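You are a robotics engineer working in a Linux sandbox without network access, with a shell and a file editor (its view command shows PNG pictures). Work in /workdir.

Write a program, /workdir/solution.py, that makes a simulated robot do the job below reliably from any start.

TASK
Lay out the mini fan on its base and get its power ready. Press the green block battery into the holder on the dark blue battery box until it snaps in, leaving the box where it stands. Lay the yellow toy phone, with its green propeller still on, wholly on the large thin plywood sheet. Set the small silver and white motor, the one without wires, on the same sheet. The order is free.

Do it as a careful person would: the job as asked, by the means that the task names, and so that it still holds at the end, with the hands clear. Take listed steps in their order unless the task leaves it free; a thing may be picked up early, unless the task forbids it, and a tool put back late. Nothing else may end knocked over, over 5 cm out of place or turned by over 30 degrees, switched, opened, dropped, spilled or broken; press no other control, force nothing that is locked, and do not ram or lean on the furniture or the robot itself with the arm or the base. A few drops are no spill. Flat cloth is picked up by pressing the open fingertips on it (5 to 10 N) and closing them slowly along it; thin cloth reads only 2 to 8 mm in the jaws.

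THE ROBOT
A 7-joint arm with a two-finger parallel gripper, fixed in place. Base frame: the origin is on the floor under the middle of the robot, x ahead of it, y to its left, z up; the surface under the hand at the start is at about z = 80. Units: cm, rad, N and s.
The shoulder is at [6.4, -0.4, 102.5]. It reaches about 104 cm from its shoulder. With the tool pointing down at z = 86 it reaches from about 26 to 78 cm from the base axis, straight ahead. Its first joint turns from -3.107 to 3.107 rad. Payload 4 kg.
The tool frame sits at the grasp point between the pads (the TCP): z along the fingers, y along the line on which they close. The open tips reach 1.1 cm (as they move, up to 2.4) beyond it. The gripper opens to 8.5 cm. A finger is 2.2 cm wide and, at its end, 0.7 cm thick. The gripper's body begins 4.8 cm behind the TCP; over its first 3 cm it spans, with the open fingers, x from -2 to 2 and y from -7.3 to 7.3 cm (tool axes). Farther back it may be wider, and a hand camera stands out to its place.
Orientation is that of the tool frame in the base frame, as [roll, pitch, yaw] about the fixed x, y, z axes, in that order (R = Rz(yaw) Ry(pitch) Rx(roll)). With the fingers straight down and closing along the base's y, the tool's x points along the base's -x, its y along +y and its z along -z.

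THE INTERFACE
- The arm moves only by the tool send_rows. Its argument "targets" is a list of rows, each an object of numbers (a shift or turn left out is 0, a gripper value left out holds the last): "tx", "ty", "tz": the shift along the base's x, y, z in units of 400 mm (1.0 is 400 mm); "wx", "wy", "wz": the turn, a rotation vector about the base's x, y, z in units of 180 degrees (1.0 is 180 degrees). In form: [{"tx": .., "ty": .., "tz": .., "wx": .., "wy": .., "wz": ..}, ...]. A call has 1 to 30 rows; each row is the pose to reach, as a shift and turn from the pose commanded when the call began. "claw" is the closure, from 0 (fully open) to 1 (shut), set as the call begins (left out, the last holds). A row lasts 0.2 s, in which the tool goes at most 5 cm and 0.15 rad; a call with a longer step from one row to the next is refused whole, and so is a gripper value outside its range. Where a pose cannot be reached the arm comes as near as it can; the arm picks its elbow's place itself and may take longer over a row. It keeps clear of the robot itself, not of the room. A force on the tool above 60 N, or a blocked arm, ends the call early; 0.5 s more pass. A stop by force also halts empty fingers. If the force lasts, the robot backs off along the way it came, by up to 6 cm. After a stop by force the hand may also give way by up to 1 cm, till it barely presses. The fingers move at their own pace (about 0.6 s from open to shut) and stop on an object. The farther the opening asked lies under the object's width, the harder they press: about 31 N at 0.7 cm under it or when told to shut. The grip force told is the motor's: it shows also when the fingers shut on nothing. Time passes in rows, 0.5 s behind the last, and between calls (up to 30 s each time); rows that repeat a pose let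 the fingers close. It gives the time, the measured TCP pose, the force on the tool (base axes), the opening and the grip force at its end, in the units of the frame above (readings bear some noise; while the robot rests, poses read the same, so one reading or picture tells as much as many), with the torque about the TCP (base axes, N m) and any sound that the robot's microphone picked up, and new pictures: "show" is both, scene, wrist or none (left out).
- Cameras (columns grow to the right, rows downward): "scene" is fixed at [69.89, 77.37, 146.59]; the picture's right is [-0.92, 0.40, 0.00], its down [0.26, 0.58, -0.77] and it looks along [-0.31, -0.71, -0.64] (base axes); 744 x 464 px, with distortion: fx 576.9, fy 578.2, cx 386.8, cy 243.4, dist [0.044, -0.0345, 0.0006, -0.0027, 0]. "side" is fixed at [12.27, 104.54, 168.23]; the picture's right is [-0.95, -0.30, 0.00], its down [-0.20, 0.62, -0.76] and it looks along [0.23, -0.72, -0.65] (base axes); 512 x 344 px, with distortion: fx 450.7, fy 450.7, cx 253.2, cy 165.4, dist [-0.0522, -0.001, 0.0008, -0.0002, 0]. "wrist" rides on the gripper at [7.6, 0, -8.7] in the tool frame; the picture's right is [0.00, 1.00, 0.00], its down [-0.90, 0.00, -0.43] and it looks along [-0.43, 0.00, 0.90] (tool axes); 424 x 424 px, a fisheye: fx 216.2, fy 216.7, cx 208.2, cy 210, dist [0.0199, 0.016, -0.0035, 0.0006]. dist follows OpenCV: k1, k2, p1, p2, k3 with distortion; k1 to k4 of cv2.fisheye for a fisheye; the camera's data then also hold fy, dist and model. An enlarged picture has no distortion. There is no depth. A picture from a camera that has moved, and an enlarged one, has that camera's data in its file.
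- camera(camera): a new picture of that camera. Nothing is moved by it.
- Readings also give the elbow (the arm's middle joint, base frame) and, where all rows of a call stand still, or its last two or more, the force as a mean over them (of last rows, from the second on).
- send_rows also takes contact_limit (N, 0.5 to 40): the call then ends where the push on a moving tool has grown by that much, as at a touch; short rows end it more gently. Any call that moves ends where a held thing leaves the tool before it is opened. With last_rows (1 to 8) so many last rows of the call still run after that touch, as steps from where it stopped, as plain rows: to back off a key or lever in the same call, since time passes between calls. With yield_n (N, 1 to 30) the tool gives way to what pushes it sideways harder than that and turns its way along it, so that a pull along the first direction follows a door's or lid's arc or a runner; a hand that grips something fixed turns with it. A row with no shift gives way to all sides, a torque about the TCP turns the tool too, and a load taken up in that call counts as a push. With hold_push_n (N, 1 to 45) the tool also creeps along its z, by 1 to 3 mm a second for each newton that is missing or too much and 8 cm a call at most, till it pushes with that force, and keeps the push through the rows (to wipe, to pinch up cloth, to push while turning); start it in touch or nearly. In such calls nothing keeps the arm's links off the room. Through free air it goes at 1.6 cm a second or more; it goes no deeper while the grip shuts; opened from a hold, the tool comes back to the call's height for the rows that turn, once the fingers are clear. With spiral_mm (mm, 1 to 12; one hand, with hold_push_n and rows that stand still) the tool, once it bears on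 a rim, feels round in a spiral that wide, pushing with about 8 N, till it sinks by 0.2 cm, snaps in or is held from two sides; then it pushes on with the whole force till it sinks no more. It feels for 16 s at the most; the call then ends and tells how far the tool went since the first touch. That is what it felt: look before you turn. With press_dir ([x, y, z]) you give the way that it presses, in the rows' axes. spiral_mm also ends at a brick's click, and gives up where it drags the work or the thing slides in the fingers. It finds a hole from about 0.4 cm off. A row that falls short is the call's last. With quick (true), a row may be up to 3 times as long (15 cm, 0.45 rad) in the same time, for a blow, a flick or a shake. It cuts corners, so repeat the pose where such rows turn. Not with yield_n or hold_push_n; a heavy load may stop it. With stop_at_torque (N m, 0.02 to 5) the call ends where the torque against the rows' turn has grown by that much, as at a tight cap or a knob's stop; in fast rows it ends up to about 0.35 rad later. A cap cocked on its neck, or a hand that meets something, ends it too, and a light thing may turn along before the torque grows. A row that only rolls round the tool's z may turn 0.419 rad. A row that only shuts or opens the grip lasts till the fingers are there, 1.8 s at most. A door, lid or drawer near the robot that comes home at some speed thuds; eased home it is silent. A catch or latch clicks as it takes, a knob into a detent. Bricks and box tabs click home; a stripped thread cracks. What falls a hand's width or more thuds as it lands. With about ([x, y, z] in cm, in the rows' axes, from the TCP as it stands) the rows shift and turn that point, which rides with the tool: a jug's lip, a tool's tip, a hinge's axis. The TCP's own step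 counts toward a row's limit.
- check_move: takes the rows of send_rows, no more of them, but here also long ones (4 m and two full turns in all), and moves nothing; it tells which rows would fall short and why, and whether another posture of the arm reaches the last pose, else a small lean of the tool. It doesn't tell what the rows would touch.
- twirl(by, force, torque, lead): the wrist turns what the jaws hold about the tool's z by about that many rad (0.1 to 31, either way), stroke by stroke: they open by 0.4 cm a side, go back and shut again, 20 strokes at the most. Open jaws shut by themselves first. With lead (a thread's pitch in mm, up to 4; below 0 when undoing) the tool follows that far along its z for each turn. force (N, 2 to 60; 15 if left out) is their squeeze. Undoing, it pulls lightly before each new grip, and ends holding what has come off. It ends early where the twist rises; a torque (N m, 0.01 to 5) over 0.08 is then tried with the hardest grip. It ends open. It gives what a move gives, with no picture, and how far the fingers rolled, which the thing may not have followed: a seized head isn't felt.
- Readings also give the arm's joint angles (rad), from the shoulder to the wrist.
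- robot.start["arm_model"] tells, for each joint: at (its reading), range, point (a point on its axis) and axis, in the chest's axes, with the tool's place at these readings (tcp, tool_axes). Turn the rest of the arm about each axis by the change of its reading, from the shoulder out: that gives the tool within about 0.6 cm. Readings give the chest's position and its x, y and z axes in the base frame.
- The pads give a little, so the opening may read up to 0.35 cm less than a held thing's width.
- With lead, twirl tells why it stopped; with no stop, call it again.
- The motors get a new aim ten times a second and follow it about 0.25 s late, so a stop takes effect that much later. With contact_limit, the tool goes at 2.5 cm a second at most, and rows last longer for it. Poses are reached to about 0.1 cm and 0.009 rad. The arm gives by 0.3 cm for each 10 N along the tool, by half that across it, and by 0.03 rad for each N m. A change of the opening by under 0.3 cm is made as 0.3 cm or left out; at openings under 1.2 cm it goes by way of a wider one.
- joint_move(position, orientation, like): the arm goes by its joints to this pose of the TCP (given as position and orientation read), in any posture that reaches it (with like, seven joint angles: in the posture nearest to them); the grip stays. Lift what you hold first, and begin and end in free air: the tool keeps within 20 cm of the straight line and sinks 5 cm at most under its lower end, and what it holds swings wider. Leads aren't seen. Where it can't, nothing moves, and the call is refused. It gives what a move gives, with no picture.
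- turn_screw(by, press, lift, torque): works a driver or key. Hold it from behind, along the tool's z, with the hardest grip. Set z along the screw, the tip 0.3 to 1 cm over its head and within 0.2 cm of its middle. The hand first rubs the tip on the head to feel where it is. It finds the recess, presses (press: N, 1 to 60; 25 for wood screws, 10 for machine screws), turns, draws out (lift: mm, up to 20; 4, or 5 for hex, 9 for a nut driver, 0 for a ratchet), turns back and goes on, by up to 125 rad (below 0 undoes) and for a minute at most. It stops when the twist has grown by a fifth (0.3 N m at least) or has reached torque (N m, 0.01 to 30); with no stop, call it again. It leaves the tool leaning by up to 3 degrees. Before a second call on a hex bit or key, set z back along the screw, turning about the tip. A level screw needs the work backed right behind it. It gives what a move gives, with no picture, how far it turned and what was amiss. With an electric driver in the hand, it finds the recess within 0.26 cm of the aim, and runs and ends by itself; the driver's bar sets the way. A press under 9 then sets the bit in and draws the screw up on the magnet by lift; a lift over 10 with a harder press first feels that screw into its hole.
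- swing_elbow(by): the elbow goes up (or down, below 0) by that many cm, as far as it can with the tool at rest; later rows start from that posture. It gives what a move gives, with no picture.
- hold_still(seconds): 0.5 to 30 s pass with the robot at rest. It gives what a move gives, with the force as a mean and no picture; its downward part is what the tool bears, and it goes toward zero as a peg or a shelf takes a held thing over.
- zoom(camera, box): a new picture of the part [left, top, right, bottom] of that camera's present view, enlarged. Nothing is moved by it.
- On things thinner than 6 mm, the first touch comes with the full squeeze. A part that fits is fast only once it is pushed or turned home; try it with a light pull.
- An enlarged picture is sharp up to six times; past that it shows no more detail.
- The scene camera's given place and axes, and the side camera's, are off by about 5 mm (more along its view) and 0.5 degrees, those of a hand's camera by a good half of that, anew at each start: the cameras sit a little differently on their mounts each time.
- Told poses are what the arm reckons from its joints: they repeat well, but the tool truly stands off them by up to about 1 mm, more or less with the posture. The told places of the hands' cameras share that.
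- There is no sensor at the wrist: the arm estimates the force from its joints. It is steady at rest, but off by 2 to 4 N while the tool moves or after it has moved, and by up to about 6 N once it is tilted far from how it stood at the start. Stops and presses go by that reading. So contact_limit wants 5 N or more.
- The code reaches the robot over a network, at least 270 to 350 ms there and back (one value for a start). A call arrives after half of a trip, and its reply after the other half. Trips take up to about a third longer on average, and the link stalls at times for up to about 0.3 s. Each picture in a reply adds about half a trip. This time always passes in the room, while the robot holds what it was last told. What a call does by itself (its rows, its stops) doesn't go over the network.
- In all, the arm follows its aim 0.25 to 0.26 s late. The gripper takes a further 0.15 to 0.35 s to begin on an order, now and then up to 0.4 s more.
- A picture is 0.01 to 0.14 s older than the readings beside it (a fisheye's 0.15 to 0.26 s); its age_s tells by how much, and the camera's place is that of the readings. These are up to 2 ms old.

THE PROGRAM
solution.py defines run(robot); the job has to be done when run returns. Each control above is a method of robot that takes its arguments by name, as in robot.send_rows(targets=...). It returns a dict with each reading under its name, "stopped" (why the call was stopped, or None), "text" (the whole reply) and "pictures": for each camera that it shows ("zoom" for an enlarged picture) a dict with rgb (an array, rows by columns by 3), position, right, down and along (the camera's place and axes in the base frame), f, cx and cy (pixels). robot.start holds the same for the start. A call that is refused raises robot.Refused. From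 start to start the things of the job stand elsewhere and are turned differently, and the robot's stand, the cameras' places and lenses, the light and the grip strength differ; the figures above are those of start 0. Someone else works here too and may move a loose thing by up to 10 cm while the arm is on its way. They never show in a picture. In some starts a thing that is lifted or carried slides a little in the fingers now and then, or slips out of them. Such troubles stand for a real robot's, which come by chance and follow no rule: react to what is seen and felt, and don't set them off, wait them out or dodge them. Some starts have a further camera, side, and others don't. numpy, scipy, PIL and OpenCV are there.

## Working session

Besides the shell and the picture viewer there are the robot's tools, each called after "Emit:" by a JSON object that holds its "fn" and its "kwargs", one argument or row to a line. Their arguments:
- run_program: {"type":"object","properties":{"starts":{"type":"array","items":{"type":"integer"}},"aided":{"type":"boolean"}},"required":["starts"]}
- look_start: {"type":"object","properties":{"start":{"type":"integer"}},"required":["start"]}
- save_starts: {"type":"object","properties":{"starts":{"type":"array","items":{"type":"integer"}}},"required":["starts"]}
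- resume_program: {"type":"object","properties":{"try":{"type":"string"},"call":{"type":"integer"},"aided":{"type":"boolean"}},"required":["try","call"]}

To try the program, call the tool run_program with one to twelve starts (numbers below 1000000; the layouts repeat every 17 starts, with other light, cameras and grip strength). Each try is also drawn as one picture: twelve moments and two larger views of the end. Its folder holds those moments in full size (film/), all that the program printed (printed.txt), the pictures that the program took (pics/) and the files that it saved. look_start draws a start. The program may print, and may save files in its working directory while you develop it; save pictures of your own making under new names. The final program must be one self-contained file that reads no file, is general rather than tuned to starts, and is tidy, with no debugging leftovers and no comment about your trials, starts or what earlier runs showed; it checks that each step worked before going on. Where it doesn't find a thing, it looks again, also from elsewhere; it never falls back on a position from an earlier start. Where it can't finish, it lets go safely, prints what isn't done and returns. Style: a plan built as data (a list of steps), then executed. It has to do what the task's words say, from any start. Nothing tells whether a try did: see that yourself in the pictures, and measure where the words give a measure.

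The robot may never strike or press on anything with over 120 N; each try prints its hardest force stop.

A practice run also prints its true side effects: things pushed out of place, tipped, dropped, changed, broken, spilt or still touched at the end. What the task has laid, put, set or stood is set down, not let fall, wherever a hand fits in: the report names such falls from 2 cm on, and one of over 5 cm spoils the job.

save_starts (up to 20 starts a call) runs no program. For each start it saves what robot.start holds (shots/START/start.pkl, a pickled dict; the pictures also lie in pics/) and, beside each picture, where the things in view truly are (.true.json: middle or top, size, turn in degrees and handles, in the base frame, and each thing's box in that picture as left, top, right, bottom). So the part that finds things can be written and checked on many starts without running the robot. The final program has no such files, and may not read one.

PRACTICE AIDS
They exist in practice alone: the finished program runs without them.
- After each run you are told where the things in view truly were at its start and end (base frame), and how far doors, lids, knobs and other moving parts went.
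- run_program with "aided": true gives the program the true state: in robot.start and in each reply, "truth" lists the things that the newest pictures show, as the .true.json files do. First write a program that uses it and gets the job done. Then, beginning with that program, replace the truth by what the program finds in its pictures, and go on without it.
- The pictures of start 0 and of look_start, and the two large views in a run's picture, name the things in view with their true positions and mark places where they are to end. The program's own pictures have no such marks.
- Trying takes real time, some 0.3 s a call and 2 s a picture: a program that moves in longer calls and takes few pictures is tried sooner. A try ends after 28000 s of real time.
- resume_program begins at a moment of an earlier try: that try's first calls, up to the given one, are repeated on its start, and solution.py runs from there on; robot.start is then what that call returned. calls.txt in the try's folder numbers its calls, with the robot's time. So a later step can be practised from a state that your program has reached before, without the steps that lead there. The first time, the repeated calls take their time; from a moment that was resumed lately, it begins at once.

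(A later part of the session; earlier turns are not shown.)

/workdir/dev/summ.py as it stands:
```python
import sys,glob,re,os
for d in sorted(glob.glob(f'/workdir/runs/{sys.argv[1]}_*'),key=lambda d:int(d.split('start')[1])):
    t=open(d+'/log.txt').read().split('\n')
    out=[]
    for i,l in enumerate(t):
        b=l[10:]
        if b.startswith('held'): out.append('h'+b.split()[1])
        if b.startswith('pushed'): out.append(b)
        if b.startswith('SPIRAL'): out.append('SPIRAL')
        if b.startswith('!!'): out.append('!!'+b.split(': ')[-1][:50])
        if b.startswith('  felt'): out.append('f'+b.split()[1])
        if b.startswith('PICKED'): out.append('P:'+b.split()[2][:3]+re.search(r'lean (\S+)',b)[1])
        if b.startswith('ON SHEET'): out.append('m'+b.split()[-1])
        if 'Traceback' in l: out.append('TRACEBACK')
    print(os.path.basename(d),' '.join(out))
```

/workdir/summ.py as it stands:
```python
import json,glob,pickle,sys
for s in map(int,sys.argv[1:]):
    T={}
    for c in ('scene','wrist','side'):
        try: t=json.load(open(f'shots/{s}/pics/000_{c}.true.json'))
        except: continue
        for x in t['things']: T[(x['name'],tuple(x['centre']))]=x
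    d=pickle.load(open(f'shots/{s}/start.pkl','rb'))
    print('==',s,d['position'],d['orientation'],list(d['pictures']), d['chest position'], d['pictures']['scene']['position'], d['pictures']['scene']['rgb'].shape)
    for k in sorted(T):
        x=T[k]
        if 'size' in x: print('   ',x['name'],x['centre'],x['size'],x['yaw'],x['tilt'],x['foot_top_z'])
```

Emit:
{"fn": "run_program", "kwargs": {
  "starts": [2001,2002,2003,2004,2005,2006,2007,2008,2009,2010,2011,2012]
}}

```text
start 2001: the program ran to its end; ended at 210 s after 103 calls; force stops 0; side effects: none; picture: runs/020_start2001/film.png
truly, at the start (base frame, cm): battery box middle [65.5, -0.2, 81.3], turned -163.0 degrees; toy phone bottle middle [56.8, 29.7, 81.0], turned 87.0 degrees; plywood sheet middle [41.3, 35.5, 80.3], turned -38.0 degrees; spare motor middle [42.0, 20.8, 80.8], turned -90.0 degrees; rechargeable block battery middle [44.0, 8.0, 82.4], turned -90.0 degrees; wired motor middle [57.5, 7.7, 80.8], turned 90.0 degrees; red push-in terminal middle [63.7, 2.5, 80.9], turned to 0.0 degrees (shut 0.0, open 90.0); sawn pine block middle [60.0, -8.5, 81.0], turned 5.0 degrees; wood offcut middle [53.0, -14.0, 80.5], turned -75.0 degrees; black push-in terminal middle [65.4, 3.0, 80.9], turned to -0.0 degrees (shut 0.0, open 90.0); ringed propeller middle [56.9, 21.6, 81.6], turned -90.0 degrees; stalked bottle cap middle [57.1, 23.6, 81.0], turned 89.0 degrees; wood offcut middle [51.5, -23.0, 80.5], turned -35.0 degrees; rechargeable block battery middle [72.3, -9.5, 80.8], turned -78.0 degrees; wood offcut middle [62.5, -22.0, 80.4], turned 5.0 degrees; rechargeable block battery middle [71.9, -14.8, 80.8], turned -98.0 degrees
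truly, at the end (base frame, cm): battery box middle [65.5, -0.2, 81.3], turned -163.0 degrees; toy phone bottle middle [41.1, 39.2, 81.6], turned 4.0 degrees; plywood sheet middle [41.3, 35.5, 80.3], turned -38.0 degrees; spare motor middle [35.4, 35.3, 81.4], turned -165.0 degrees; ringed propeller middle [47.3, 34.1, 82.2], turned -39.0 degrees; stalked bottle cap middle [45.9, 35.5, 81.6], turned 139.0 degrees; notched wooden stick middle [64.8, 29.9, 80.9], turned -90.0 degrees; bottle top middle [87.2, 25.3, 113.5], turned -90.0 degrees; bottle top middle [87.2, 29.3, 113.5], turned -90.0 degrees; white spare motor shaft middle [36.8, 34.1, 81.3], turned to -0.0 degrees (shut 0.0, open 360.0); wired motor middle [57.5, 7.7, 80.8], turned 90.0 degrees; ringed propeller middle [87.7, 27.3, 105.4], turned -90.0 degrees; push-on toy wheel middle [87.2, 14.6, 105.5], turned -90.0 degrees; bottle top middle [91.2, 25.3, 113.5], turned -90.0 degrees; small push-on pulley middle [86.9, 8.1, 105.5], turned -90.0 degrees; bottle top middle [91.2, 29.3, 113.5], turned -90.0 degrees
truly, parts that move: red push-in terminal turns from 0 (shut) to 90 (open) degrees: 0 at the start, 0 to 0 on the way, 0 at the end; black push-in terminal turns from 0 (shut) to 90 (open) degrees: -0 at the start, -0 to -0 on the way, 0 at the end; battery box switch slides from 0 (shut) to 8 (open) mm: -0 at the start, -0 to -0 on the way, -0 at the end; white spare motor shaft turns from 0 (shut) to 360 (open) degrees: -0 at the start, -0 to -0 on the way, -0 at the end; pinwheel pin turns from 0 (shut) to 360 (open) degrees: 0 at the start, 0 to 1 on the way, 0.7 at the end; glue gun trigger slides from 0 (shut) to 12 (open) mm: -0 at the start, -0 to -0 on the way, -0 at the end

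start 2002: the program ran to its end; ended at 240 s after 118 calls; force stops 0; side effects: none; picture: runs/020_start2002/film.png
truly, at the start (base frame, cm): battery box middle [70.0, 7.7, 81.3], turned 178.0 degrees; toy phone bottle middle [56.8, 29.7, 81.0], turned 87.0 degrees; plywood sheet middle [34.5, 56.6, 80.3], turned -68.0 degrees; spare motor middle [42.0, 20.8, 80.8], turned -90.0 degrees; rechargeable block battery middle [44.0, 8.0, 82.4], turned -90.0 degrees; wood offcut middle [53.0, -14.0, 80.5], turned -75.0 degrees; wired motor middle [57.5, 7.7, 80.8], turned 90.0 degrees; sawn pine block middle [60.0, -8.5, 81.0], turned 5.0 degrees; wood offcut middle [51.5, -23.0, 80.5], turned -35.0 degrees; ringed propeller middle [56.9, 21.6, 81.6], turned -90.0 degrees; stalked bottle cap middle [57.1, 23.6, 81.0], turned 89.0 degrees; wood offcut middle [62.5, -22.0, 80.4], turned 5.0 degrees; rechargeable block battery middle [72.3, -9.5, 80.8], turned -78.0 degrees; rechargeable block battery middle [71.9, -14.8, 80.8], turned -98.0 degrees
truly, at the end (base frame, cm): battery box middle [70.1, 7.7, 81.3], turned 179.0 degrees; toy phone bottle middle [31.1, 57.7, 81.6], turned 168.0 degrees; plywood sheet middle [34.5, 56.6, 80.3], turned -68.0 degrees; spare motor middle [38.9, 56.0, 81.4], turned 41.0 degrees; notched wooden stick middle [64.8, 29.9, 80.9], turned -90.0 degrees; bottle top middle [87.2, 25.3, 113.5], turned -90.0 degrees; bottle top middle [87.2, 29.3, 113.5], turned -90.0 degrees; wired motor middle [57.5, 7.7, 80.8], turned 90.0 degrees; ringed propeller middle [87.7, 27.3, 105.4], turned -90.0 degrees; push-on toy wheel middle [87.2, 18.6, 105.5], turned -90.0 degrees; push-on toy wheel middle [87.2, 14.6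, 105.5], turned -90.0 degrees; rechargeable block battery middle [70.1, 6.5, 83.8], turned 178.0 degrees; bottle top middle [91.2, 25.3, 113.5], turned -90.0 degrees; small push-on pulley middle [86.9, 8.1, 105.5], turned -90.0 degrees; bottle top middle [91.2, 29.3, 113.5], turned -90.0 degrees; steel axle middle [90.7, 16.8, 113.0], turned -92.0 degrees
truly, parts that move: battery box switch slides from 0 (shut) to 8 (open) mm: -0 at the start, -0 to -0 on the way, 0 at the end; red push-in terminal turns from 0 (shut) to 90 (open) degrees: 0 at the start, 0 to 0 on the way, 0 at the end; black push-in terminal turns from 0 (shut) to 90 (open) degrees: -0 at the start, -0 to -0 on the way, 0 at the end; pinwheel pin turns from 0 (shut) to 360 (open) degrees: 0 at the start, 0 to 0.7 on the way, 0.7 at the end; white spare motor shaft turns from 0 (shut) to 360 (open) degrees: -0 at the start, -0 to -0 on the way, 0 at the end; glue gun trigger slides from 0 (shut) to 12 (open) mm: -0 at the start, -0 to -0 on the way, -0 at the end; middle second parts cabinet drawer slides from 0 (shut) to 125 (open) mm: 0 at the start, 0 to 0 on the way, 0 at the end; bottom second parts cabinet drawer slides from 0 (shut) to 125 (open) mm: 0 at the start, 0 to 0 on the way, 0 at the end
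Setback in 'set the motor on the sheet': the spare motor is no longer where it was

start 2003: the program ran to its end; ended at 190 s after 103 calls; force stops 0; side effects: none; picture: runs/020_start2003/film.png
truly, at the start (base frame, cm): battery box middle [66.1, 0.1, 81.3], turned -177.0 degrees; toy phone bottle middle [56.8, 24.7, 81.0], turned 87.0 degrees; plywood sheet middle [32.2, 30.2, 80.3], turned -33.0 degrees; spare motor middle [42.0, 15.8, 80.8], turned -90.0 degrees; rechargeable block battery middle [44.0, 3.0, 82.4], turned -90.0 degrees; stalked bottle cap middle [57.1, 18.6, 81.0], turned 89.0 degrees; ringed propeller middle [56.9, 16.6, 81.6], turned -90.0 degrees; notched wooden stick middle [64.8, 24.9, 80.9], turned -90.0 degrees; wired motor middle [57.5, 2.7, 80.8], turned 90.0 degrees
truly, at the end (base frame, cm): battery box middle [66.2, 0.1, 81.3], turned -177.0 degrees; toy phone bottle middle [31.6, 34.0, 81.6], turned -100.0 degrees; plywood sheet middle [32.2, 30.2, 80.3], turned -33.0 degrees; spare motor middle [26.2, 29.5, 81.4], turned 79.0 degrees; ringed propeller middle [38.3, 29.4, 82.2], turned -35.0 degrees; notched wooden stick middle [64.8, 24.9, 80.9], turned -90.0 degrees; stalked bottle cap middle [36.7, 30.7, 81.6], turned 149.0 degrees; push-on toy wheel middle [87.2, 13.6, 105.5], turned -90.0 degrees; wired motor middle [57.5, 2.7, 80.8], turned 90.0 degrees; push-on toy wheel middle [87.2, 9.6, 105.5], turned -90.0 degrees; white spare motor shaft middle [27.8, 28.5, 81.3], turned to -0.0 degrees (shut 0.0, open 360.0); middle second parts cabinet drawer middle [91.5, 22.3, 114.7], slid to 0.0 (shut 0.0, open 12.5); bottom second parts cabinet drawer middle [91.5, 22.3, 107.0], slid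 to 0.0 (shut 0.0, open 12.5); lolly stick middle [91.7, 30.0, 113.0], turned 0.0 degrees; battery box switch middle [66.1, 1.4, 83.0], slid to 0.0 (shut 0.0, open 0.8); lolly stick middle [91.7, 31.5, 113.0], turned 0.0 degrees
truly, parts that move: battery box switch slides from 0 (shut) to 8 (open) mm: -0 at the start, -0 to -0 on the way, 0 at the end; red push-in terminal turns from 0 (shut) to 90 (open) degrees: -0 at the start, -0 to -0 on the way, 0 at the end; middle second parts cabinet drawer slides from 0 (shut) to 125 (open) mm: 0 at the start, 0 to 0 on the way, 0 at the end; bottom second parts cabinet drawer slides from 0 (shut) to 125 (open) mm: 0 at the start, 0 to 0 on the way, 0 at the end; black push-in terminal turns from 0 (shut) to 90 (open) degrees: 0 at the start, 0 to 0 on the way, 0 at the end; white spare motor shaft turns from 0 (shut) to 360 (open) degrees: -0 at the start, -0 to -0 on the way, -0 at the end; pinwheel pin turns from 0 (shut) to 360 (open) degrees: 0 at the start, 0 to 0.2 on the way, 0.2 at the end

start 2004: the program ran to its end; ended at 348 s after 190 calls; force stops 0; side effects: none; picture: runs/020_start2004/film.png
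truly, at the start (base frame, cm): battery box middle [70.9, 0.5, 81.3], turned 105.0 degrees; toy phone bottle middle [61.8, 29.7, 81.0], turned 87.0 degrees; plywood sheet middle [35.0, 21.1, 80.3], turned -86.0 degrees; spare motor middle [47.0, 20.8, 80.8], turned -90.0 degrees; rechargeable block battery middle [49.0, 8.0, 82.4], turned -90.0 degrees; ringed propeller middle [61.9, 21.6, 81.6], turned -90.0 degrees; wired motor middle [62.5, 7.7, 80.8], turned 90.0 degrees; stalked bottle cap middle [62.1, 23.6, 81.0], turned 89.0 degrees; blue motor lead middle [63.3, 4.4, 80.9]; battery box switch middle [72.2, 0.8, 83.0], slid to -0.0 (shut 0.0, open 0.8); sawn pine block middle [65.0, -8.5, 81.0], turned 5.0 degrees; notched wooden stick middle [69.8, 29.9, 80.9], turned -90.0 degrees; wood offcut middle [58.0, -14.0, 80.5], turned -75.0 degrees; red push-in terminal middle [73.7, 2.2, 80.9], turned to 0.0 degrees (shut 0.0, open 90.0); black push-in terminal middle [74.2, 0.4, 80.9], turned to 0.0 degrees (shut 0.0, open 90.0)
truly, at the end (base frame, cm): battery box middle [71.0, 0.5, 81.3], turned 105.0 degrees; toy phone bottle middle [37.6, 24.7, 81.6], turned -149.0 degrees; plywood sheet middle [35.0, 21.1, 80.3], turned -86.0 degrees; spare motor middle [30.9, 26.3, 81.4], turned 95.0 degrees; stalked bottle cap middle [38.1, 18.6, 81.6], turned 99.0 degrees; ringed propeller middle [38.1, 16.6, 82.2], turned -87.0 degrees; notched wooden stick middle [69.8, 29.9, 80.9], turned -90.0 degrees; white spare motor shaft middle [31.0, 24.4, 81.3], turned to -0.0 degrees (shut 0.0, open 360.0); wired motor middle [62.5, 7.7, 80.8], turned 64.0 degrees; white motor lead middle [61.5, 4.9, 80.7]; blue motor lead middle [63.4, 4.4, 80.9]; push-on toy wheel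 middle [92.2, 18.6, 105.5], turned -90.0 degrees; rechargeable block battery middle [69.9, 0.2, 83.8], turned 105.0 degrees; push-on toy wheel middle [92.2, 14.6, 105.5], turned -90.0 degrees; battery box switch middle [72.3, 0.8, 83.0], slid to 0.0 (shut 0.0, open 0.8); small push-on pulley middle [91.9, 8.1, 105.5], turned -90.0 degrees
truly, parts that move: battery box switch slides from 0 (shut) to 8 (open) mm: -0 at the start, -0 to -0 on the way, 0 at the end; red push-in terminal turns from 0 (shut) to 90 (open) degrees: 0 at the start, 0 to 0 on the way, 0 at the end; black push-in terminal turns from 0 (shut) to 90 (open) degrees: 0 at the start, 0 to 0 on the way, 0 at the end; wired motor shaft turns from 0 (shut) to 360 (open) degrees: 0 at the start, 0 to 0 on the way, 0 at the end; white spare motor shaft turns from 0 (shut) to 360 (open) degrees: -0 at the start, -0 to -0 on the way, -0 at the end; pinwheel pin turns from 0 (shut) to 360 (open) degrees: 0 at the start, 0 to 0.2 on the way, 0.2 at the end
Setback in 'press the battery into the holder until it snaps in': stopped in row 7: the held thing left the tool; the commanded pose is now the measured one
Setback in 'press the battery into the holder until it snaps in': stopped in row 16: the held thing left the tool; the commanded pose is now the measured one
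Setback in 'set the motor on the sheet': the spare motor is no longer where it was
Setback in 'set the motor on the sheet': stopped in row 1: the held thing left the tool; the commanded pose is now the measured one

start 2005: the program ran to its end; ended at 222 s after 105 calls; force stops 0; side effects: none; picture: runs/020_start2005/film.png
truly, at the start (base frame, cm): battery box middle [62.9, 1.3, 81.3], turned 55.0 degrees; toy phone bottle middle [51.8, 24.7, 81.0], turned 87.0 degrees; plywood sheet middle [22.9, 41.5, 80.3], turned -90.0 degrees; spare motor middle [37.0, 15.8, 80.8], turned -90.0 degrees; stalked bottle cap middle [52.1, 18.6, 81.0], turned 89.0 degrees; ringed propeller middle [51.9, 16.6, 81.6], turned -90.0 degrees; rechargeable block battery middle [39.0, 3.0, 82.4], turned -90.0 degrees; notched wooden stick middle [59.8, 24.9, 80.9], turned -90.0 degrees; lolly stick middle [45.3, 67.5, 80.1], turned -92.0 degrees; hot glue stick middle [52.9, 63.1, 80.3], turned -171.0 degrees; hot glue stick middle [54.7, 61.5, 80.3], turned 177.0 degrees
truly, at the end (base frame, cm): battery box middle [63.0, 1.3, 81.3], turned 54.0 degrees; toy phone bottle middle [20.2, 39.1, 81.6], turned 27.0 degrees; plywood sheet middle [22.9, 41.5, 80.3], turned -90.0 degrees; spare motor middle [26.8, 36.5, 81.4], turned -140.0 degrees; notched wooden stick middle [59.8, 24.9, 80.9], turned -90.0 degrees; push-on toy wheel middle [82.2, 13.6, 105.5], turned -90.0 degrees; push-on toy wheel middle [82.2, 9.6, 105.5], turned -90.0 degrees; middle second parts cabinet drawer middle [86.5, 22.3, 114.7], slid to 0.0 (shut 0.0, open 12.5); bottom second parts cabinet drawer middle [86.5, 22.3, 107.0], slid to 0.0 (shut 0.0, open 12.5); lolly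 stick middle [86.7, 30.0, 113.0], turned 0.0 degrees; lolly stick middle [86.7, 31.5, 113.0], turned 0.0 degrees; steel axle middle [85.7, 13.8, 113.0], turned 90.0 degrees; middle left parts cabinet drawer middle [86.5, 33.0, 114.7], slid to 0.0 (shut 0.0, open 12.5); bottom left parts cabinet drawer middle [86.5, 33.0, 107.0], slid to 0.0 (shut 0.0, open 12.5); hot glue stick middle [86.2, 31.3, 121.0], turned 90.0 degrees; steel axle middle [85.7, 11.8, 113.0], turned -92.0 degrees
truly, parts that move: battery box switch slides from 0 (shut) to 8 (open) mm: -0 at the start, -0 to -0 on the way, 0 at the end; middle right parts cabinet drawer slides from 0 (shut) to 125 (open) mm: 0 at the start, 0 to 0 on the way, 0 at the end; bottom right parts cabinet drawer slides from 0 (shut) to 125 (open) mm: 0 at the start, 0 to 0 on the way, 0 at the end; top right parts cabinet drawer slides from 0 (shut) to 125 (open) mm: 0 at the start, 0 to 0 on the way, 0 at the end; middle second parts cabinet drawer slides from 0 (shut) to 125 (open) mm: 0 at the start, 0 to 0 on the way, 0 at the end; bottom second parts cabinet drawer slides from 0 (shut) to 125 (open) mm: 0 at the start, 0 to 0 on the way, 0 at the end; middle left parts cabinet drawer slides from 0 (shut) to 125 (open) mm: 0 at the start, 0 to 0 on the way, 0 at the end; bottom left parts cabinet drawer slides from 0 (shut) to 125 (open) mm: 0 at the start, 0 to 0 on the way, 0 at the end

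start 2006: the program ran to its end; ended at 189 s after 104 calls; force stops 0; side effects: none; picture: runs/020_start2006/film.png
truly, at the start (base frame, cm): battery box middle [65.3, 6.8, 81.3], turned -160.0 degrees; toy phone bottle middle [56.8, 29.7, 81.0], turned 87.0 degrees; plywood sheet middle [42.2, 36.3, 80.3], turned -111.0 degrees; spare motor middle [42.0, 20.8, 80.8], turned -90.0 degrees; wood offcut middle [53.0, -14.0, 80.5], turned -75.0 degrees; wood offcut middle [51.5, -23.0, 80.5], turned -35.0 degrees; sawn pine block middle [60.0, -8.5, 81.0], turned 5.0 degrees; rechargeable block battery middle [44.0, 8.0, 82.4], turned -90.0 degrees; wood offcut middle [62.5, -22.0, 80.4], turned 5.0 degrees; sanding block middle [56.0, -33.0, 81.5], turned -10.0 degrees; wired motor middle [57.5, 7.7, 80.8], turned 90.0 degrees; battery box switch middle [64.9, 8.0, 83.0], slid to -0.0 (shut 0.0, open 0.8); rechargeable block battery middle [71.9, -14.8, 80.8], turned -98.0 degrees; rechargeable block battery middle [72.3, -9.5, 80.8], turned -78.0 degrees; red push-in terminal middle [63.4, 9.4, 80.9], turned to 0.0 degrees (shut 0.0, open 90.0); pliers middle [70.3, -31.3, 80.8], turned -75.0 degrees
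truly, at the end (base frame, cm): battery box middle [65.3, 6.8, 81.3], turned -160.0 degrees; toy phone bottle middle [38.7, 35.1, 81.6], turned 101.0 degrees; plywood sheet middle [42.2, 36.3, 80.3], turned -111.0 degrees; spare motor middle [43.9, 30.0, 81.4], turned -90.0 degrees; white spare motor shaft middle [43.2, 28.3, 81.3], turned to -0.0 degrees (shut 0.0, open 360.0); notched wooden stick middle [64.8, 29.9, 80.9], turned -90.0 degrees; bottle top middle [87.2, 25.3, 113.5], turned -90.0 degrees; bottle top middle [87.2, 29.3, 113.5], turned -90.0 degrees; stalked bottle cap middle [40.8, 40.8, 81.6], turned -113.0 degrees; ringed propeller middle [41.7, 42.6, 82.2], turned 68.0 degrees; battery box switch middle [64.9, 8.0, 83.0], slid to 0.0 (shut 0.0, open 0.8); wired motor middle [57.5, 7.7, 80.8], turned 90.0 degrees; ringed propeller middle [87.7, 27.3, 105.4], turned -90.0 degrees; push-on toy wheel middle [87.2, 18.6, 105.5], turned -90.0 degrees; red push-in terminal middle [63.4, 9.4, 80.9], turned to 0.0 degrees (shut 0.0, open 90.0); rechargeable block battery middle [65.7, 5.7, 83.8], turned -160.0 degrees
truly, parts that move: battery box switch slides from 0 (shut) to 8 (open) mm: -0 at the start, -0 to -0 on the way, 0 at the end; red push-in terminal turns from 0 (shut) to 90 (open) degrees: 0 at the start, 0 to 0 on the way, 0 at the end; black push-in terminal turns from 0 (shut) to 90 (open) degrees: -0 at the start, -0 to -0 on the way, 0 at the end; wired motor shaft turns from 0 (shut) to 360 (open) degrees: 0 at the start, 0 to 0 on the way, 0 at the end; white spare motor shaft turns from 0 (shut) to 360 (open) degrees: -0 at the start, -0 to -0 on the way, -0 at the end; pinwheel pin turns from 0 (shut) to 360 (open) degrees: 0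 at the start, -0.1 to 0.4 on the way, 0.4 at the end

start 2007: the program ran to its end; ended at 226 s after 122 calls; force stops 0; side effects: none; picture: runs/020_start2007/film.png
truly, at the start (base frame, cm): battery box middle [69.6, 1.3, 81.3], turned 147.0 degrees; toy phone bottle middle [51.8, 29.7, 81.0], turned 87.0 degrees; plywood sheet middle [31.1, 52.1, 80.3], turned -140.0 degrees; spare motor middle [37.0, 20.8, 80.8], turned -90.0 degrees; rechargeable block battery middle [39.0, 8.0, 82.4], turned -90.0 degrees; ringed propeller middle [51.9, 21.6, 81.6], turned -90.0 degrees; stalked bottle cap middle [52.1, 23.6, 81.0], turned 89.0 degrees; wired motor middle [52.5, 7.7, 80.8], turned 90.0 degrees; notched wooden stick middle [59.8, 29.9, 80.9], turned -90.0 degrees
truly, at the end (base frame, cm): battery box middle [69.6, 1.3, 81.3], turned 147.0 degrees; toy phone bottle middle [27.5, 52.7, 81.6], turned -177.0 degrees; plywood sheet middle [31.1, 52.1, 80.3], turned -140.0 degrees; spare motor middle [37.3, 52.2, 81.4], turned -27.0 degrees; bottle top middle [82.2, 25.3, 113.5], turned -90.0 degrees; bottle top middle [82.2, 29.3, 113.5], turned -90.0 degrees; ringed propeller middle [82.7, 27.3, 105.4], turned -90.0 degrees; push-on toy wheel middle [82.2, 18.6, 105.5], turned -90.0 degrees; push-on toy wheel middle [82.2, 14.6, 105.5], turned -90.0 degrees; notched wooden stick middle [59.8, 29.9, 80.9], turned -90.0 degrees; bottle top middle [86.2, 29.3, 113.5], turned -90.0 degrees; steel axle middle [85.7, 16.8, 113.0], turned -92.0 degrees; middle second parts cabinet drawer middle [86.5, 27.3, 114.7], slid to 0.0 (shut 0.0, open 12.5); bottom second parts cabinet drawer middle [86.5, 27.3, 107.0], slid to 0.0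 (shut 0.0, open 12.5); small push-on pulley middle [81.9, 8.1, 105.5], turned -90.0 degrees; steel axle middle [85.7, 14.8, 113.0], turned 92.0 degrees
truly, parts that move: battery box switch slides from 0 (shut) to 8 (open) mm: -0 at the start, -0 to -0 on the way, -0 at the end; middle right parts cabinet drawer slides from 0 (shut) to 125 (open) mm: 0 at the start, 0 to 0 on the way, 0 at the end; middle second parts cabinet drawer slides from 0 (shut) to 125 (open) mm: 0 at the start, 0 to 0 on the way, 0 at the end; bottom second parts cabinet drawer slides from 0 (shut) to 125 (open) mm: 0 at the start, 0 to 0 on the way, 0 at the end; red push-in terminal turns from 0 (shut) to 90 (open) degrees: -0 at the start, -0 to -0 on the way, 0 at the end; black push-in terminal turns from 0 (shut) to 90 (open) degrees: 0 at the start, 0 to 0 on the way, 0 at the end; bottom right parts cabinet drawer slides from 0 (shut) to 125 (open) mm: 0 at the start, 0 to 0 on the way, 0 at the end; glue gun trigger slides from 0 (shut) to 12 (open) mm: -0 at the start, -0 to -0 on the way, -0 at the end
Setback in 'press the battery into the holder until it snaps in': the block battery slipped out of the fingers

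start 2008: the program ran to its end; ended at 199 s after 101 calls; force stops 0; side effects: none; picture: runs/020_start2008/film.png
truly, at the start (base frame, cm): battery box middle [64.4, 1.7, 81.3], turned -8.0 degrees; toy phone bottle middle [56.8, 29.7, 81.0], turned 87.0 degrees; plywood sheet middle [42.7, 45.6, 80.3], turned 97.0 degrees; spare motor middle [42.0, 20.8, 80.8], turned -90.0 degrees; rechargeable block battery middle [44.0, 8.0, 82.4], turned -90.0 degrees; white motor lead middle [56.4, 4.7, 80.9]; wired motor middle [57.5, 7.7, 80.8], turned 90.0 degrees; blue motor lead middle [58.3, 4.4, 80.9]; wood offcut middle [53.0, -14.0, 80.5], turned -75.0 degrees; battery box switch middle [64.2, 0.5, 83.0], slid to -0.0 (shut 0.0, open 0.8); sawn pine block middle [60.0, -8.5, 81.0], turned 5.0 degrees; black push-in terminal middle [63.1, -1.2, 80.9], turned to 0.0 degrees (shut 0.0, open 90.0); ringed propeller middle [56.9, 21.6, 81.6], turned -90.0 degrees; red push-in terminal middle [64.9, -1.5, 80.9], turned to 0.0 degrees (shut 0.0, open 90.0); stalked bottle cap middle [57.1, 23.6, 81.0], turned 89.0 degrees; wood offcut middle [51.5, -23.0, 80.5], turned -35.0 degrees
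truly, at the end (base frame, cm): battery box middle [64.5, 1.9, 81.3], turned -9.0 degrees; toy phone bottle middle [45.2, 48.3, 81.6], turned 68.0 degrees; plywood sheet middle [42.7, 45.6, 80.3], turned 97.0 degrees; spare motor middle [39.6, 39.8, 81.4], turned -107.0 degrees; ringed propeller middle [46.0, 40.2, 82.2], turned -84.0 degrees; notched wooden stick middle [64.8, 29.9, 80.9], turned -90.0 degrees; bottle top middle [87.2, 25.3, 113.5], turned -90.0 degrees; bottle top middle [87.2, 29.3, 113.5], turned -90.0 degrees; white spare motor shaft middle [39.8, 38.0, 81.3], turned to -0.0 degrees (shut 0.0, open 360.0); stalked bottle cap middle [46.0, 42.2, 81.6], turned 94.0 degrees; wired motor middle [57.5, 7.7, 80.8], turned 90.0 degrees; ringed propeller middle [87.7, 27.3, 105.4], turned -90.0 degrees; push-on toy wheel middle [87.2, 18.6, 105.5], turned -90.0 degrees; push-on toy wheel middle [87.2, 14.6, 105.5], turned -90.0 degrees; white motor lead middle [56.4, 4.7, 80.9]; rechargeable block battery middle [64.7, 3.0, 83.8], turned 172.0 degrees
truly, parts that move: battery box switch slides from 0 (shut) to 8 (open) mm: -0 at the start, -0 to -0 on the way, -0 at the end; black push-in terminal turns from 0 (shut) to 90 (open) degrees: 0 at the start, 0 to 0 on the way, 0 at the end; red push-in terminal turns from 0 (shut) to 90 (open) degrees: 0 at the start, 0 to 0 on the way, 0 at the end; wired motor shaft turns from 0 (shut) to 360 (open) degrees: 0 at the start, 0 to 0 on the way, 0 at the end; white spare motor shaft turns from 0 (shut) to 360 (open) degrees: -0 at the start, -0 to -0 on the way, -0 at the end; glue gun trigger slides from 0 (shut) to 12 (open) mm: -0 at the start, -0 to -0 on the way, -0 at the end; pinwheel pin turns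 from 0 (shut) to 360 (open) degrees: 0 at the start, 0 to 0.4 on the way, 0.4 at the end

start 2009: the program ran to its end; ended at 199 s after 102 calls; force stops 0; side effects: none; picture: runs/020_start2009/film.png
truly, at the start (base frame, cm): battery box middle [73.9, 3.6, 81.3], turned 119.0 degrees; toy phone bottle middle [61.8, 29.7, 81.0], turned 87.0 degrees; plywood sheet middle [46.9, 55.5, 80.3], turned -17.0 degrees; spare motor middle [47.0, 20.8, 80.8], turned -90.0 degrees; rechargeable block battery middle [49.0, 8.0, 82.4], turned -90.0 degrees; ringed propeller middle [61.9, 21.6, 81.6], turned -90.0 degrees; wired motor middle [62.5, 7.7, 80.8], turned 90.0 degrees; stalked bottle cap middle [62.1, 23.6, 81.0], turned 89.0 degrees; sawn pine block middle [65.0, -8.5, 81.0], turned 5.0 degrees; notched wooden stick middle [69.8, 29.9, 80.9], turned -90.0 degrees; battery box switch middle [75.0, 4.3, 83.0], slid to -0.0 (shut 0.0, open 0.8); wood offcut middle [58.0, -14.0, 80.5], turned -75.0 degrees; red push-in terminal middle [76.2, 6.0, 80.9], turned to -0.0 degrees (shut 0.0, open 90.0); black push-in terminal middle [77.1, 4.4, 80.9], turned to -0.0 degrees (shut 0.0, open 90.0)
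truly, at the end (base frame, cm): battery box middle [73.9, 3.7, 81.3], turned 119.0 degrees; toy phone bottle middle [42.9, 53.8, 81.6], turned -42.0 degrees; plywood sheet middle [46.9, 55.5, 80.3], turned -17.0 degrees; spare motor middle [43.3, 60.6, 81.4], turned 161.0 degrees; notched wooden stick middle [69.8, 29.9, 80.9], turned -90.0 degrees; wired motor middle [62.5, 7.7, 80.8], turned 90.0 degrees; ringed propeller middle [50.5, 51.1, 82.2], turned -20.0 degrees; bottle top middle [92.2, 25.3, 113.5], turned -90.0 degrees; bottle top middle [92.2, 29.3, 113.5], turned -90.0 degrees; stalked bottle cap middle [48.7, 51.9, 81.6], turned 159.0 degrees; push-on toy wheel middle [92.2, 18.6, 105.5], turned -90.0 degrees; ringed propeller middle [92.7, 27.3, 105.4], turned -90.0 degrees; rechargeable block battery middle [72.9, 3.1, 83.8], turned -60.0 degrees; push-on toy wheel middle [92.2, 14.6, 105.5], turned -90.0 degrees; red push-in terminal middle [76.2, 6.0, 80.9], turned to 0.0 degrees (shut 0.0, open 90.0); small push-on pulley middle [91.9, 8.1, 105.5], turned -90.0 degrees
truly, parts that move: battery box switch slides from 0 (shut) to 8 (open) mm: -0 at the start, -0 to -0 on the way, -0 at the end; red push-in terminal turns from 0 (shut) to 90 (open) degrees: -0 at the start, -0 to -0 on the way, 0 at the end; black push-in terminal turns from 0 (shut) to 90 (open) degrees: -0 at the start, -0 to -0 on the way, 0 at the end; glue gun trigger slides from 0 (shut) to 12 (open) mm: -0 at the start, -0 to -0 on the way, -0 at the end; pinwheel pin turns from 0 (shut) to 360 (open) degrees: 0 at the start, -0.1 to 0 on the way, -0.1 at the end; white spare motor shaft turns from 0 (shut) to 360 (open) degrees: -0 at the start, -0 to -0 on the way, -0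 at the end

start 2010: the program ran to its end; ended at 240 s after 134 calls; force stops 0; side effects: none; picture: runs/020_start2010/film.png
truly, at the start (base frame, cm): battery box middle [61.6, 6.9, 81.3], turned 130.0 degrees; toy phone bottle middle [51.8, 29.7, 81.0], turned 87.0 degrees; plywood sheet middle [26.3, 53.7, 80.3], turned -53.0 degrees; spare motor middle [37.0, 20.8, 80.8], turned -90.0 degrees
truly, at the end (base frame, cm): battery box middle [61.6, 6.9, 81.3], turned 130.0 degrees; toy phone bottle middle [26.4, 58.1, 81.6], turned -123.0 degrees; plywood sheet middle [26.3, 53.7, 80.3], turned -53.0 degrees; spare motor middle [26.5, 47.3, 81.4], turned 56.0 degrees; bottle top middle [82.2, 29.3, 113.5], turned -90.0 degrees; ringed propeller middle [82.7, 27.3, 105.4], turned -90.0 degrees; push-on toy wheel middle [82.2, 18.6, 105.5], turned -90.0 degrees; push-on toy wheel middle [82.2, 14.6, 105.5], turned -90.0 degrees; notched wooden stick middle [59.8, 29.9, 80.9], turned -90.0 degrees; steel axle middle [85.7, 18.8, 113.0], turned 90.0 degrees; bottle top middle [86.2, 29.3, 113.5], turned -90.0 degrees; steel axle middle [85.7, 16.8, 113.0], turned -92.0 degrees; middle second parts cabinet drawer middle [86.5, 27.3, 114.7], slid to 0.0 (shut 0.0, open 12.5); bottom second parts cabinet drawer middle [86.5, 27.3, 107.0], slid to 0.0 (shut 0.0, open 12.5); small push-on pulley middle [81.9, 8.1, 105.5], turned -90.0 degrees; rechargeable block battery middle [60.8, 6.2, 83.8], turned -50.0 degrees
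truly, parts that move: battery box switch slides from 0 (shut) to 8 (open) mm: -0 at the start, -0 to -0 on the way, 0 at the end; middle right parts cabinet drawer slides from 0 (shut) to 125 (open) mm: 0 at the start, 0 to 0 on the way, 0 at the end; middle second parts cabinet drawer slides from 0 (shut) to 125 (open) mm: 0 at the start, 0 to 0 on the way, 0 at the end; bottom second parts cabinet drawer slides from 0 (shut) to 125 (open) mm: 0 at the start, 0 to 0 on the way, 0 at the end; middle third parts cabinet drawer slides from 0 (shut) to 125 (open) mm: 0 at the start, 0 to 0 on the way, 0 at the end; red push-in terminal turns from 0 (shut) to 90 (open) degrees: 0 at the start, 0 to 0 on the way, 0 at the end; black push-in terminal turns from 0 (shut) to 90 (open) degrees: 0 at the start, 0 to 0 on the way, 0 at the end; white spare motor shaft turns from 0 (shut) to 360 (open) degrees: -0 at the start, -0 to -0 on the way, 0 at the end
Setback in 'press the battery into the holder until it snaps in': stopped in row 5: the held thing left the tool; the commanded pose is now the measured one
Setback in 'set the motor on the sheet': the spare motor is no longer where it was

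start 2011: the program ran to its end; ended at 204 s after 103 calls; force stops 0; side effects: none; picture: runs/020_start2011/film.png
truly, at the start (base frame, cm): battery box middle [69.8, 6.8, 81.3], turned 89.0 degrees; toy phone bottle middle [51.8, 34.7, 81.0], turned 87.0 degrees; plywood sheet middle [26.2, 52.3, 80.3], turned -23.0 degrees; spare motor middle [37.0, 25.8, 80.8], turned -90.0 degrees; wood offcut middle [48.0, -9.0, 80.5], turned -75.0 degrees; sawn pine block middle [55.0, -3.5, 81.0], turned 5.0 degrees; wood offcut middle [46.5, -18.0, 80.5], turned -35.0 degrees; rechargeable block battery middle [39.0, 13.0, 82.4], turned -90.0 degrees; wood offcut middle [57.5, -17.0, 80.4], turned 5.0 degrees; wired motor middle [52.5, 12.7, 80.8], turned 90.0 degrees; rechargeable block battery middle [67.3, -4.5, 80.8], turned -78.0 degrees; rechargeable block battery middle [66.9, -9.8, 80.8], turned -98.0 degrees; sanding block middle [51.0, -28.0, 81.5], turned -10.0 degrees; pliers middle [65.3, -26.3, 80.8], turned -75.0 degrees; medium push-on pulley middle [82.2, 8.9, 105.5], turned -90.0 degrees; aa battery middle [83.7, 8.3, 113.6], turned 0.0 degrees
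truly, at the end (base frame, cm): battery box middle [69.8, 6.8, 81.3], turned 89.0 degrees; toy phone bottle middle [22.1, 50.9, 81.6], turned -90.0 degrees; plywood sheet middle [26.2, 52.3, 80.3], turned -23.0 degrees; spare motor middle [23.2, 57.6, 81.4], turned 89.0 degrees; bottle top middle [82.2, 30.3, 113.5], turned -90.0 degrees; push-on toy wheel middle [82.2, 23.6, 105.5], turned -90.0 degrees; push-on toy wheel middle [82.2, 19.6, 105.5], turned -90.0 degrees; bottle top middle [82.2, 34.3, 113.5], turned -90.0 degrees; ringed propeller middle [82.7, 32.3, 105.4], turned -90.0 degrees; small push-on pulley middle [81.9, 13.1, 105.5], turned -90.0 degrees; wired motor middle [52.5, 12.7, 80.8], turned 90.0 degrees; aa battery middle [83.7, 13.3, 113.6], turned 0.0 degrees; notched wooden stick middle [59.8, 34.9, 80.9], turned -90.0 degrees; bottle top middle [86.2, 30.3, 113.5], turned -90.0 degrees; middle third parts cabinet drawer middle [86.5, 21.6, 114.7], slid to 0.0 (shut 0.0, open 12.5); aa battery middle [83.7, 10.8, 113.6], turned 0.0 degrees
truly, parts that move: battery box switch slides from 0 (shut) to 8 (open) mm: -0 at the start, -0 to -0 on the way, -0 at the end; bottom right parts cabinet drawer slides from 0 (shut) to 125 (open) mm: 0 at the start, 0 to 0 on the way, 0 at the end; red push-in terminal turns from 0 (shut) to 90 (open) degrees: -0 at the start, -0 to -0 on the way, 0 at the end; black push-in terminal turns from 0 (shut) to 90 (open) degrees: -0 at the start, -0 to -0 on the way, 0 at the end; pinwheel pin turns from 0 (shut) to 360 (open) degrees: 0 at the start, 0 to 0.1 on the way, 0 at the end; white spare motor shaft turns from 0 (shut) to 360 (open) degrees: -0 at the start, -0 to -0 on the way, -0 at the end; middle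 third parts cabinet drawer slides from 0 (shut) to 125 (open) mm: 0 at the start, 0 to 0 on the way, 0 at the end

start 2012: the program ran to its end; ended at 366 s after 197 calls; force stops 0; side effects: none; picture: runs/020_start2012/film.png
truly, at the start (base frame, cm): battery box middle [51.0, 3.4, 81.3], turned -3.0 degrees; toy phone bottle middle [56.8, 34.7, 81.0], turned 87.0 degrees; plywood sheet middle [32.4, 68.9, 80.3], turned -57.0 degrees; spare motor middle [42.0, 25.8, 80.8], turned -90.0 degrees; battery box switch middle [51.0, 2.1, 83.0], slid to -0.0 (shut 0.0, open 0.8); rechargeable block battery middle [44.0, 13.0, 82.4], turned -90.0 degrees; black push-in terminal middle [50.0, 0.4, 80.9], turned to 0.0 degrees (shut 0.0, open 90.0); red push-in terminal middle [51.8, 0.3, 80.9], turned to 0.0 degrees (shut 0.0, open 90.0); wood offcut middle [53.0, -9.0, 80.5], turned -75.0 degrees; white motor lead middle [56.4, 9.7, 80.9]; blue motor lead middle [58.3, 9.4, 80.9]; sawn pine block middle [60.0, -3.5, 81.0], turned 5.0 degrees; wired motor middle [57.5, 12.7, 80.8], turned 90.0 degrees; wood offcut middle [51.5, -18.0, 80.5], turned -35.0 degrees; wood offcut middle [62.5, -17.0, 80.4], turned 5.0 degrees; ringed propeller middle [56.9, 26.6, 81.6], turned -90.0 degrees
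truly, at the end (base frame, cm): battery box middle [51.0, 3.4, 81.3], turned -3.0 degrees; toy phone bottle middle [31.9, 64.5, 81.6], turned -128.0 degrees; plywood sheet middle [32.4, 68.9, 80.3], turned -57.0 degrees; spare motor middle [38.5, 66.4, 81.4], turned 50.0 degrees; wired motor middle [57.5, 12.7, 80.8], turned 90.0 degrees; rechargeable block battery middle [51.1, 4.5, 83.8], turned 177.0 degrees; white motor lead middle [56.4, 9.7, 80.9]; blue motor lead middle [58.3, 9.4, 80.9]; bottle top middle [87.2, 30.3, 113.5], turned -90.0 degrees; notched wooden stick middle [64.8, 34.9, 80.9], turned -90.0 degrees; ringed propeller middle [87.7, 32.3, 105.4], turned -90.0 degrees; battery box switch middle [50.9, 2.1, 83.0], slid to -0.0 (shut 0.0, open 0.8); small push-on pulley middle [86.9, 13.1, 105.5], turned -90.0 degrees; aa battery middle [88.7, 13.3, 113.6], turned 0.0 degrees; medium push-on pulley middle [87.2, 8.9, 105.5], turned -90.0 degrees; aa battery middle [88.7, 10.8, 113.6], turned 0.0 degrees
truly, parts that move: battery box switch slides from 0 (shut) to 8 (open) mm: -0 at the start, -0 to -0 on the way, -0 at the end; black push-in terminal turns from 0 (shut) to 90 (open) degrees: 0 at the start, 0 to 0 on the way, 0 at the end; red push-in terminal turns from 0 (shut) to 90 (open) degrees: 0 at the start, 0 to 0 on the way, 0 at the end; bottom third parts cabinet drawer slides from 0 (shut) to 125 (open) mm: 0 at the start, 0 to 0 on the way, 0 at the end; pinwheel pin turns from 0 (shut) to 360 (open) degrees: 0 at the start, 0 to 1 on the way, 1 at the end; glue gun trigger slides from 0 (shut) to 12 (open) mm: -0 at the start, -0 to -0 on the way, -0 at the end; white spare motor shaft turns from 0 (shut) to 360 (open) degrees: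 -0 at the start, -0 to -0 on the way, 0 at the end; middle right parts cabinet drawer slides from 0 (shut) to 125 (open) mm: 0 at the start, 0 to 0 on the way, 0 at the end
Setback in 'press the battery into the holder until it snaps in': stopped in row 5: the held thing left the tool; the commanded pose is now the measured one
Setback in 'press the battery into the holder until it snaps in': stopped in row 3: the held thing left the tool; the commanded pose is now the measured one
Setback in 'set the motor on the sheet': stopped in row 10: the held thing left the tool; the commanded pose is now the measured one
```

```bash
cd /workdir && python dev/summ.py 020 | cut -c1-330 | sed 's/the held thing left the tool; the commanded pose i/LEFT/g; s/the spare motor is no longer where it was/MOVED/g'; grep -h "left the tool" runs/020_*/log.txt | grep rows | cut -c1-100; sed -n '/PICKED block/,/pushed/p' runs/020_start2007/log.txt | cut -c1-130 | head -22; sed -n '/PICKED block/,/pushed/p' runs/020_start2004/log.txt | grep "fit battery 0\|PICK" | cut -c1-130
```

```text
020_start2001 f-0.06 P:bat0.01 h0.99 h0.98 f1.15 f1.1 SPIRAL f0.83 pushed True 0.05 f0.54 f-0.03 P:pho0.0 f0.91 m2.18 f-0.02 P:mot-0.0 f0.89 m2.74 m2.15 m2.67
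020_start2002 f0.02 P:bat-0.0 h0.97 h0.97 f1.31 f1.08 f1.33 f1.22 pushed True 0.08 f0.58 f-0.0 P:pho-0.0 f0.9 m1.86 !!MOVED f-0.05 P:mot0.0 f0.88 m2.64 m1.78 m2.65
020_start2003 f0.03 P:bat0.0 h0.99 h0.97 f1.24 f1.08 f1.19 pushed True 0.41 f0.55 f0.0 P:pho0.0 f1.58 f1.57 m2.25 f-0.05 P:mot0.01 f0.88 m2.64 m2.29 m2.68
020_start2004 f-0.01 P:bat-0.0 h0.98 !!LEFT f0.01 P:bat0.0 !!LEFT f0.03 P:bat-0.8 f0.9 f0.02 P:bat0.0 h0.97 h0.98 f0.77 f0.95 f0.88 pushed True -0.26 f0.24 f0.03 P:pho0.0 f0.89 m1.85 !!MOVED f0.05 P:mot
020_start2005 f-0.06 P:bat0.0 h0.98 h0.99 f1.45 f1.11 SPIRAL f0.9 pushed True 0.12 f0.6 f-0.04 P:pho-0.0 f0.91 m2.11 f-0.03 P:mot0.0 f0.91 m2.66 m2.22 m2.61
020_start2006 f0.01 P:bat-0.0 h0.98 h0.98 f0.85 f0.59 pushed True -0.19 f0.31 f-0.01 P:pho0.0 f0.93 m2.06 f-0.0 P:mot0.0 f0.88 m2.47 m2.06 m2.46
020_start2007 f-0.07 P:bat-0.0 h0.99 !!the block battery slipped out of the fingers f0.02 P:bat-0.0 h0.99 h0.98 f0.83 f0.56 pushed True -0.22 f0.28 f-0.04 P:pho-0.0 f1.24 f1.25 m2.13 f-0.01 P:mot-0.01 f0.83 m2.64 m2.15 m2.62
020_start2008 f-0.02 P:bat-0.0 h0.98 h0.97 f0.95 f0.91 pushed True 0.13 f0.63 f-0.06 P:pho-0.0 f0.9 m1.96 f-0.05 P:mot0.0 f0.88 m2.54 m2.0 m2.46
020_start2009 f0.04 P:bat0.0 h0.98 h0.99 f0.91 f0.71 pushed True -0.07 f0.42 f-0.04 P:pho0.0 f0.89 m1.58 f-0.01 P:mot-0.17 f0.89 m2.02 m1.71 m2.08
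020_start2010 f-0.06 P:bat0.0 h0.98 !!LEFT f-0.02 P:bat-0.01 h0.99 h0.98 f1.04 f0.85 pushed True 0.07 f0.25 f-0.02 P:pho0.0 f1.45 f1.45 m1.68 !!MOVED f0.03 P:mot0.0 f0.89 m2.54 m1.77 m2.59
020_start2011 f0.05 P:bat-0.0 h0.99 h0.99 f1.23 f0.98 pushed True 0.48 f0.64 f-0.06 P:pho-0.0 f1.44 f1.42 m1.79 f-0.02 P:mot-0.01 f0.89 m2.07 m1.8 m2.06
020_start2012 f0.01 P:bat-0.0 h0.98 !!LEFT f0.05 P:bat0.0 f0.87 f-0.01 P:bat0.5 !!LEFT f-0.03 P:bat0.51 f0.82 f-0.02 P:bat-0.0 h0.99 h0.98 f0.99 f0.82 pushed True 0.04 f0.54 f-0.01 P:pho0.17 f1.78 f1.78 m1.78 f-0.01 P:mot-0.35 !!the held 
[ 34  74]    rows 8 [62.02, 1.53, 89.62] F [-0.0, 0.0, 1.0] w 0.0  stopped in row 7: the held thing 
[ 52 100]    rows 16 [42.23, -0.16, 85.77] F [-1.0, 3.0, 2.0] w 0.0  stopped in row 16: the held thi
[154 286]    rows 14 [54.42, 18.78, 86.42] F [2.0, 1.0, 0.0] w 0.0  stopped in row 1: the held thing
[ 34  70]    rows 1 [39.0, 8.04, 89.67] F [-1.0, -0.0, -0.0] w 0.0  stopped in row 1: the held thing
[ 34  69]    rows 8 [49.01, 5.74, 89.68] F [-2.0, -1.0, -2.0] w 0.0  stopped in row 5: the held thin
[ 34  65]    rows 12 [46.63, 11.09, 89.63] F [-1.0, 1.0, 1.0] w 0.0  stopped in row 5: the held thin
[ 71 126]    rows 3 [39.36, 1.69, 87.92] F [-0.0, 0.0, 0.0] w 0.0  stopped in row 3: the held thing 
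[157 292]    rows 17 [40.1, 47.67, 86.68] F [-0.0, -1.0, 1.0] w 0.0  stopped in row 10: the held thi
[ 31  68] PICKED block battery [39.01, 8.01, 84.85] head -3.14 lean -0.0 w 2.6 F 39.1
[ 32  68] held 0.99 [0.02, 0.01, -0.0]  dz 82.44
[ 32  68] goal [69.02, 0.22, 86.22] head 1.0 lean -0.0
[ 33  70] !! Setback in 'press the battery into the holder until it snaps in': the block battery slipped out of the fingers
[ 34  70]    rows 1 [39.0, 8.04, 89.67] F [-1.0, -0.0, -0.0] w 0.0  stopped in row 1: the held thing left the tool; the commanded 
[ 38  76] fit battery box 0.71 [69.6, 1.2, 82.6] 2.57 
[ 38  76] in holder False
[ 40  80] fit battery 0.96 [38.9, 8.4, 82.6] upright 
[ 42  82] fit battery 0.94 [38.9, 8.4, 82.6] upright 
[ 44  84] fit battery 0.96 [38.9, 8.4, 82.6] upright 
[ 47  90]   felt 0.02 z 84.81 F [-0.0, -0.0, 1.0] 
[ 48  92] PICKED block battery [38.96, 8.35, 84.81] head 3.04 lean -0.0 w 2.6 F 39.4
[ 49  92] held 0.99 [-0.02, -0.0, -0.0]  dz 82.44
[ 49  92] goal [68.99, 0.24, 86.18] head 1.0 lean -0.0
[ 52  98] fit battery box 0.66 [69.7, 1.3, 82.6] 2.57 
[ 52  98] goal [69.04, 0.26, 86.18] head 1.0 lean -0.0
[ 54  99] held 0.98 [0.0, -0.12, 0.22]  dz 87.03
[ 54  99] goal [68.94, 0.32, 86.4] head 1.0 lean -0.0
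[ 56 105]   felt 0.83 z 86.73 F [1.0, 0.0, 2.0] stop
[ 57 107]    rows 8 [69.0, 0.29, 86.18] F [-2.0, 0.0, 8.0] w 2.6 snap 
[ 57 107]   felt 0.56 z 86.18 F [-2.0, 0.0, 8.0] 
[ 57 107] pushed True -0.22
[ 31  70] PICKED block battery [48.98, 8.03, 84.81] head 3.14 lean -0.0 w 2.61 F 34.9
[ 40  80] fit battery 0.89 [61.0, 3.6, 80.9] LYING 
[ 42  83] fit battery 0.83 [61.0, 3.5, 80.9] LYING 
[ 44  85] fit battery 0.86 [61.0, 3.5, 80.9] LYING 
[ 46  87] fit battery 0.81 [61.0, 3.5, 80.9] LYING 
[ 50  95] PICKED block battery [60.69, 3.43, 82.73] head -3.01 lean 0.0 w 2.61 F 34.8
[ 58 110] fit battery 0.91 [43.9, 0.6, 80.9] LYING 
[ 60 113] fit battery 0.93 [43.9, 0.6, 80.9] LYING 
[ 67 129] PICKED block battery [43.03, 1.92, 82.82] head 2.13 lean -0.8 w 2.61 F 34.4
[ 78 153] fit battery 0.96 [42.0, 0.1, 82.6] upright 
[ 80 157] fit battery 0.97 [42.0, 0.1, 82.6] upright 
[ 82 159] fit battery 0.96 [42.0, 0.1, 82.6] upright 
[ 86 167] PICKED block battery [42.03, 0.13, 84.84] head 1.58 lean 0.0 w 2.61 F 34.7
```

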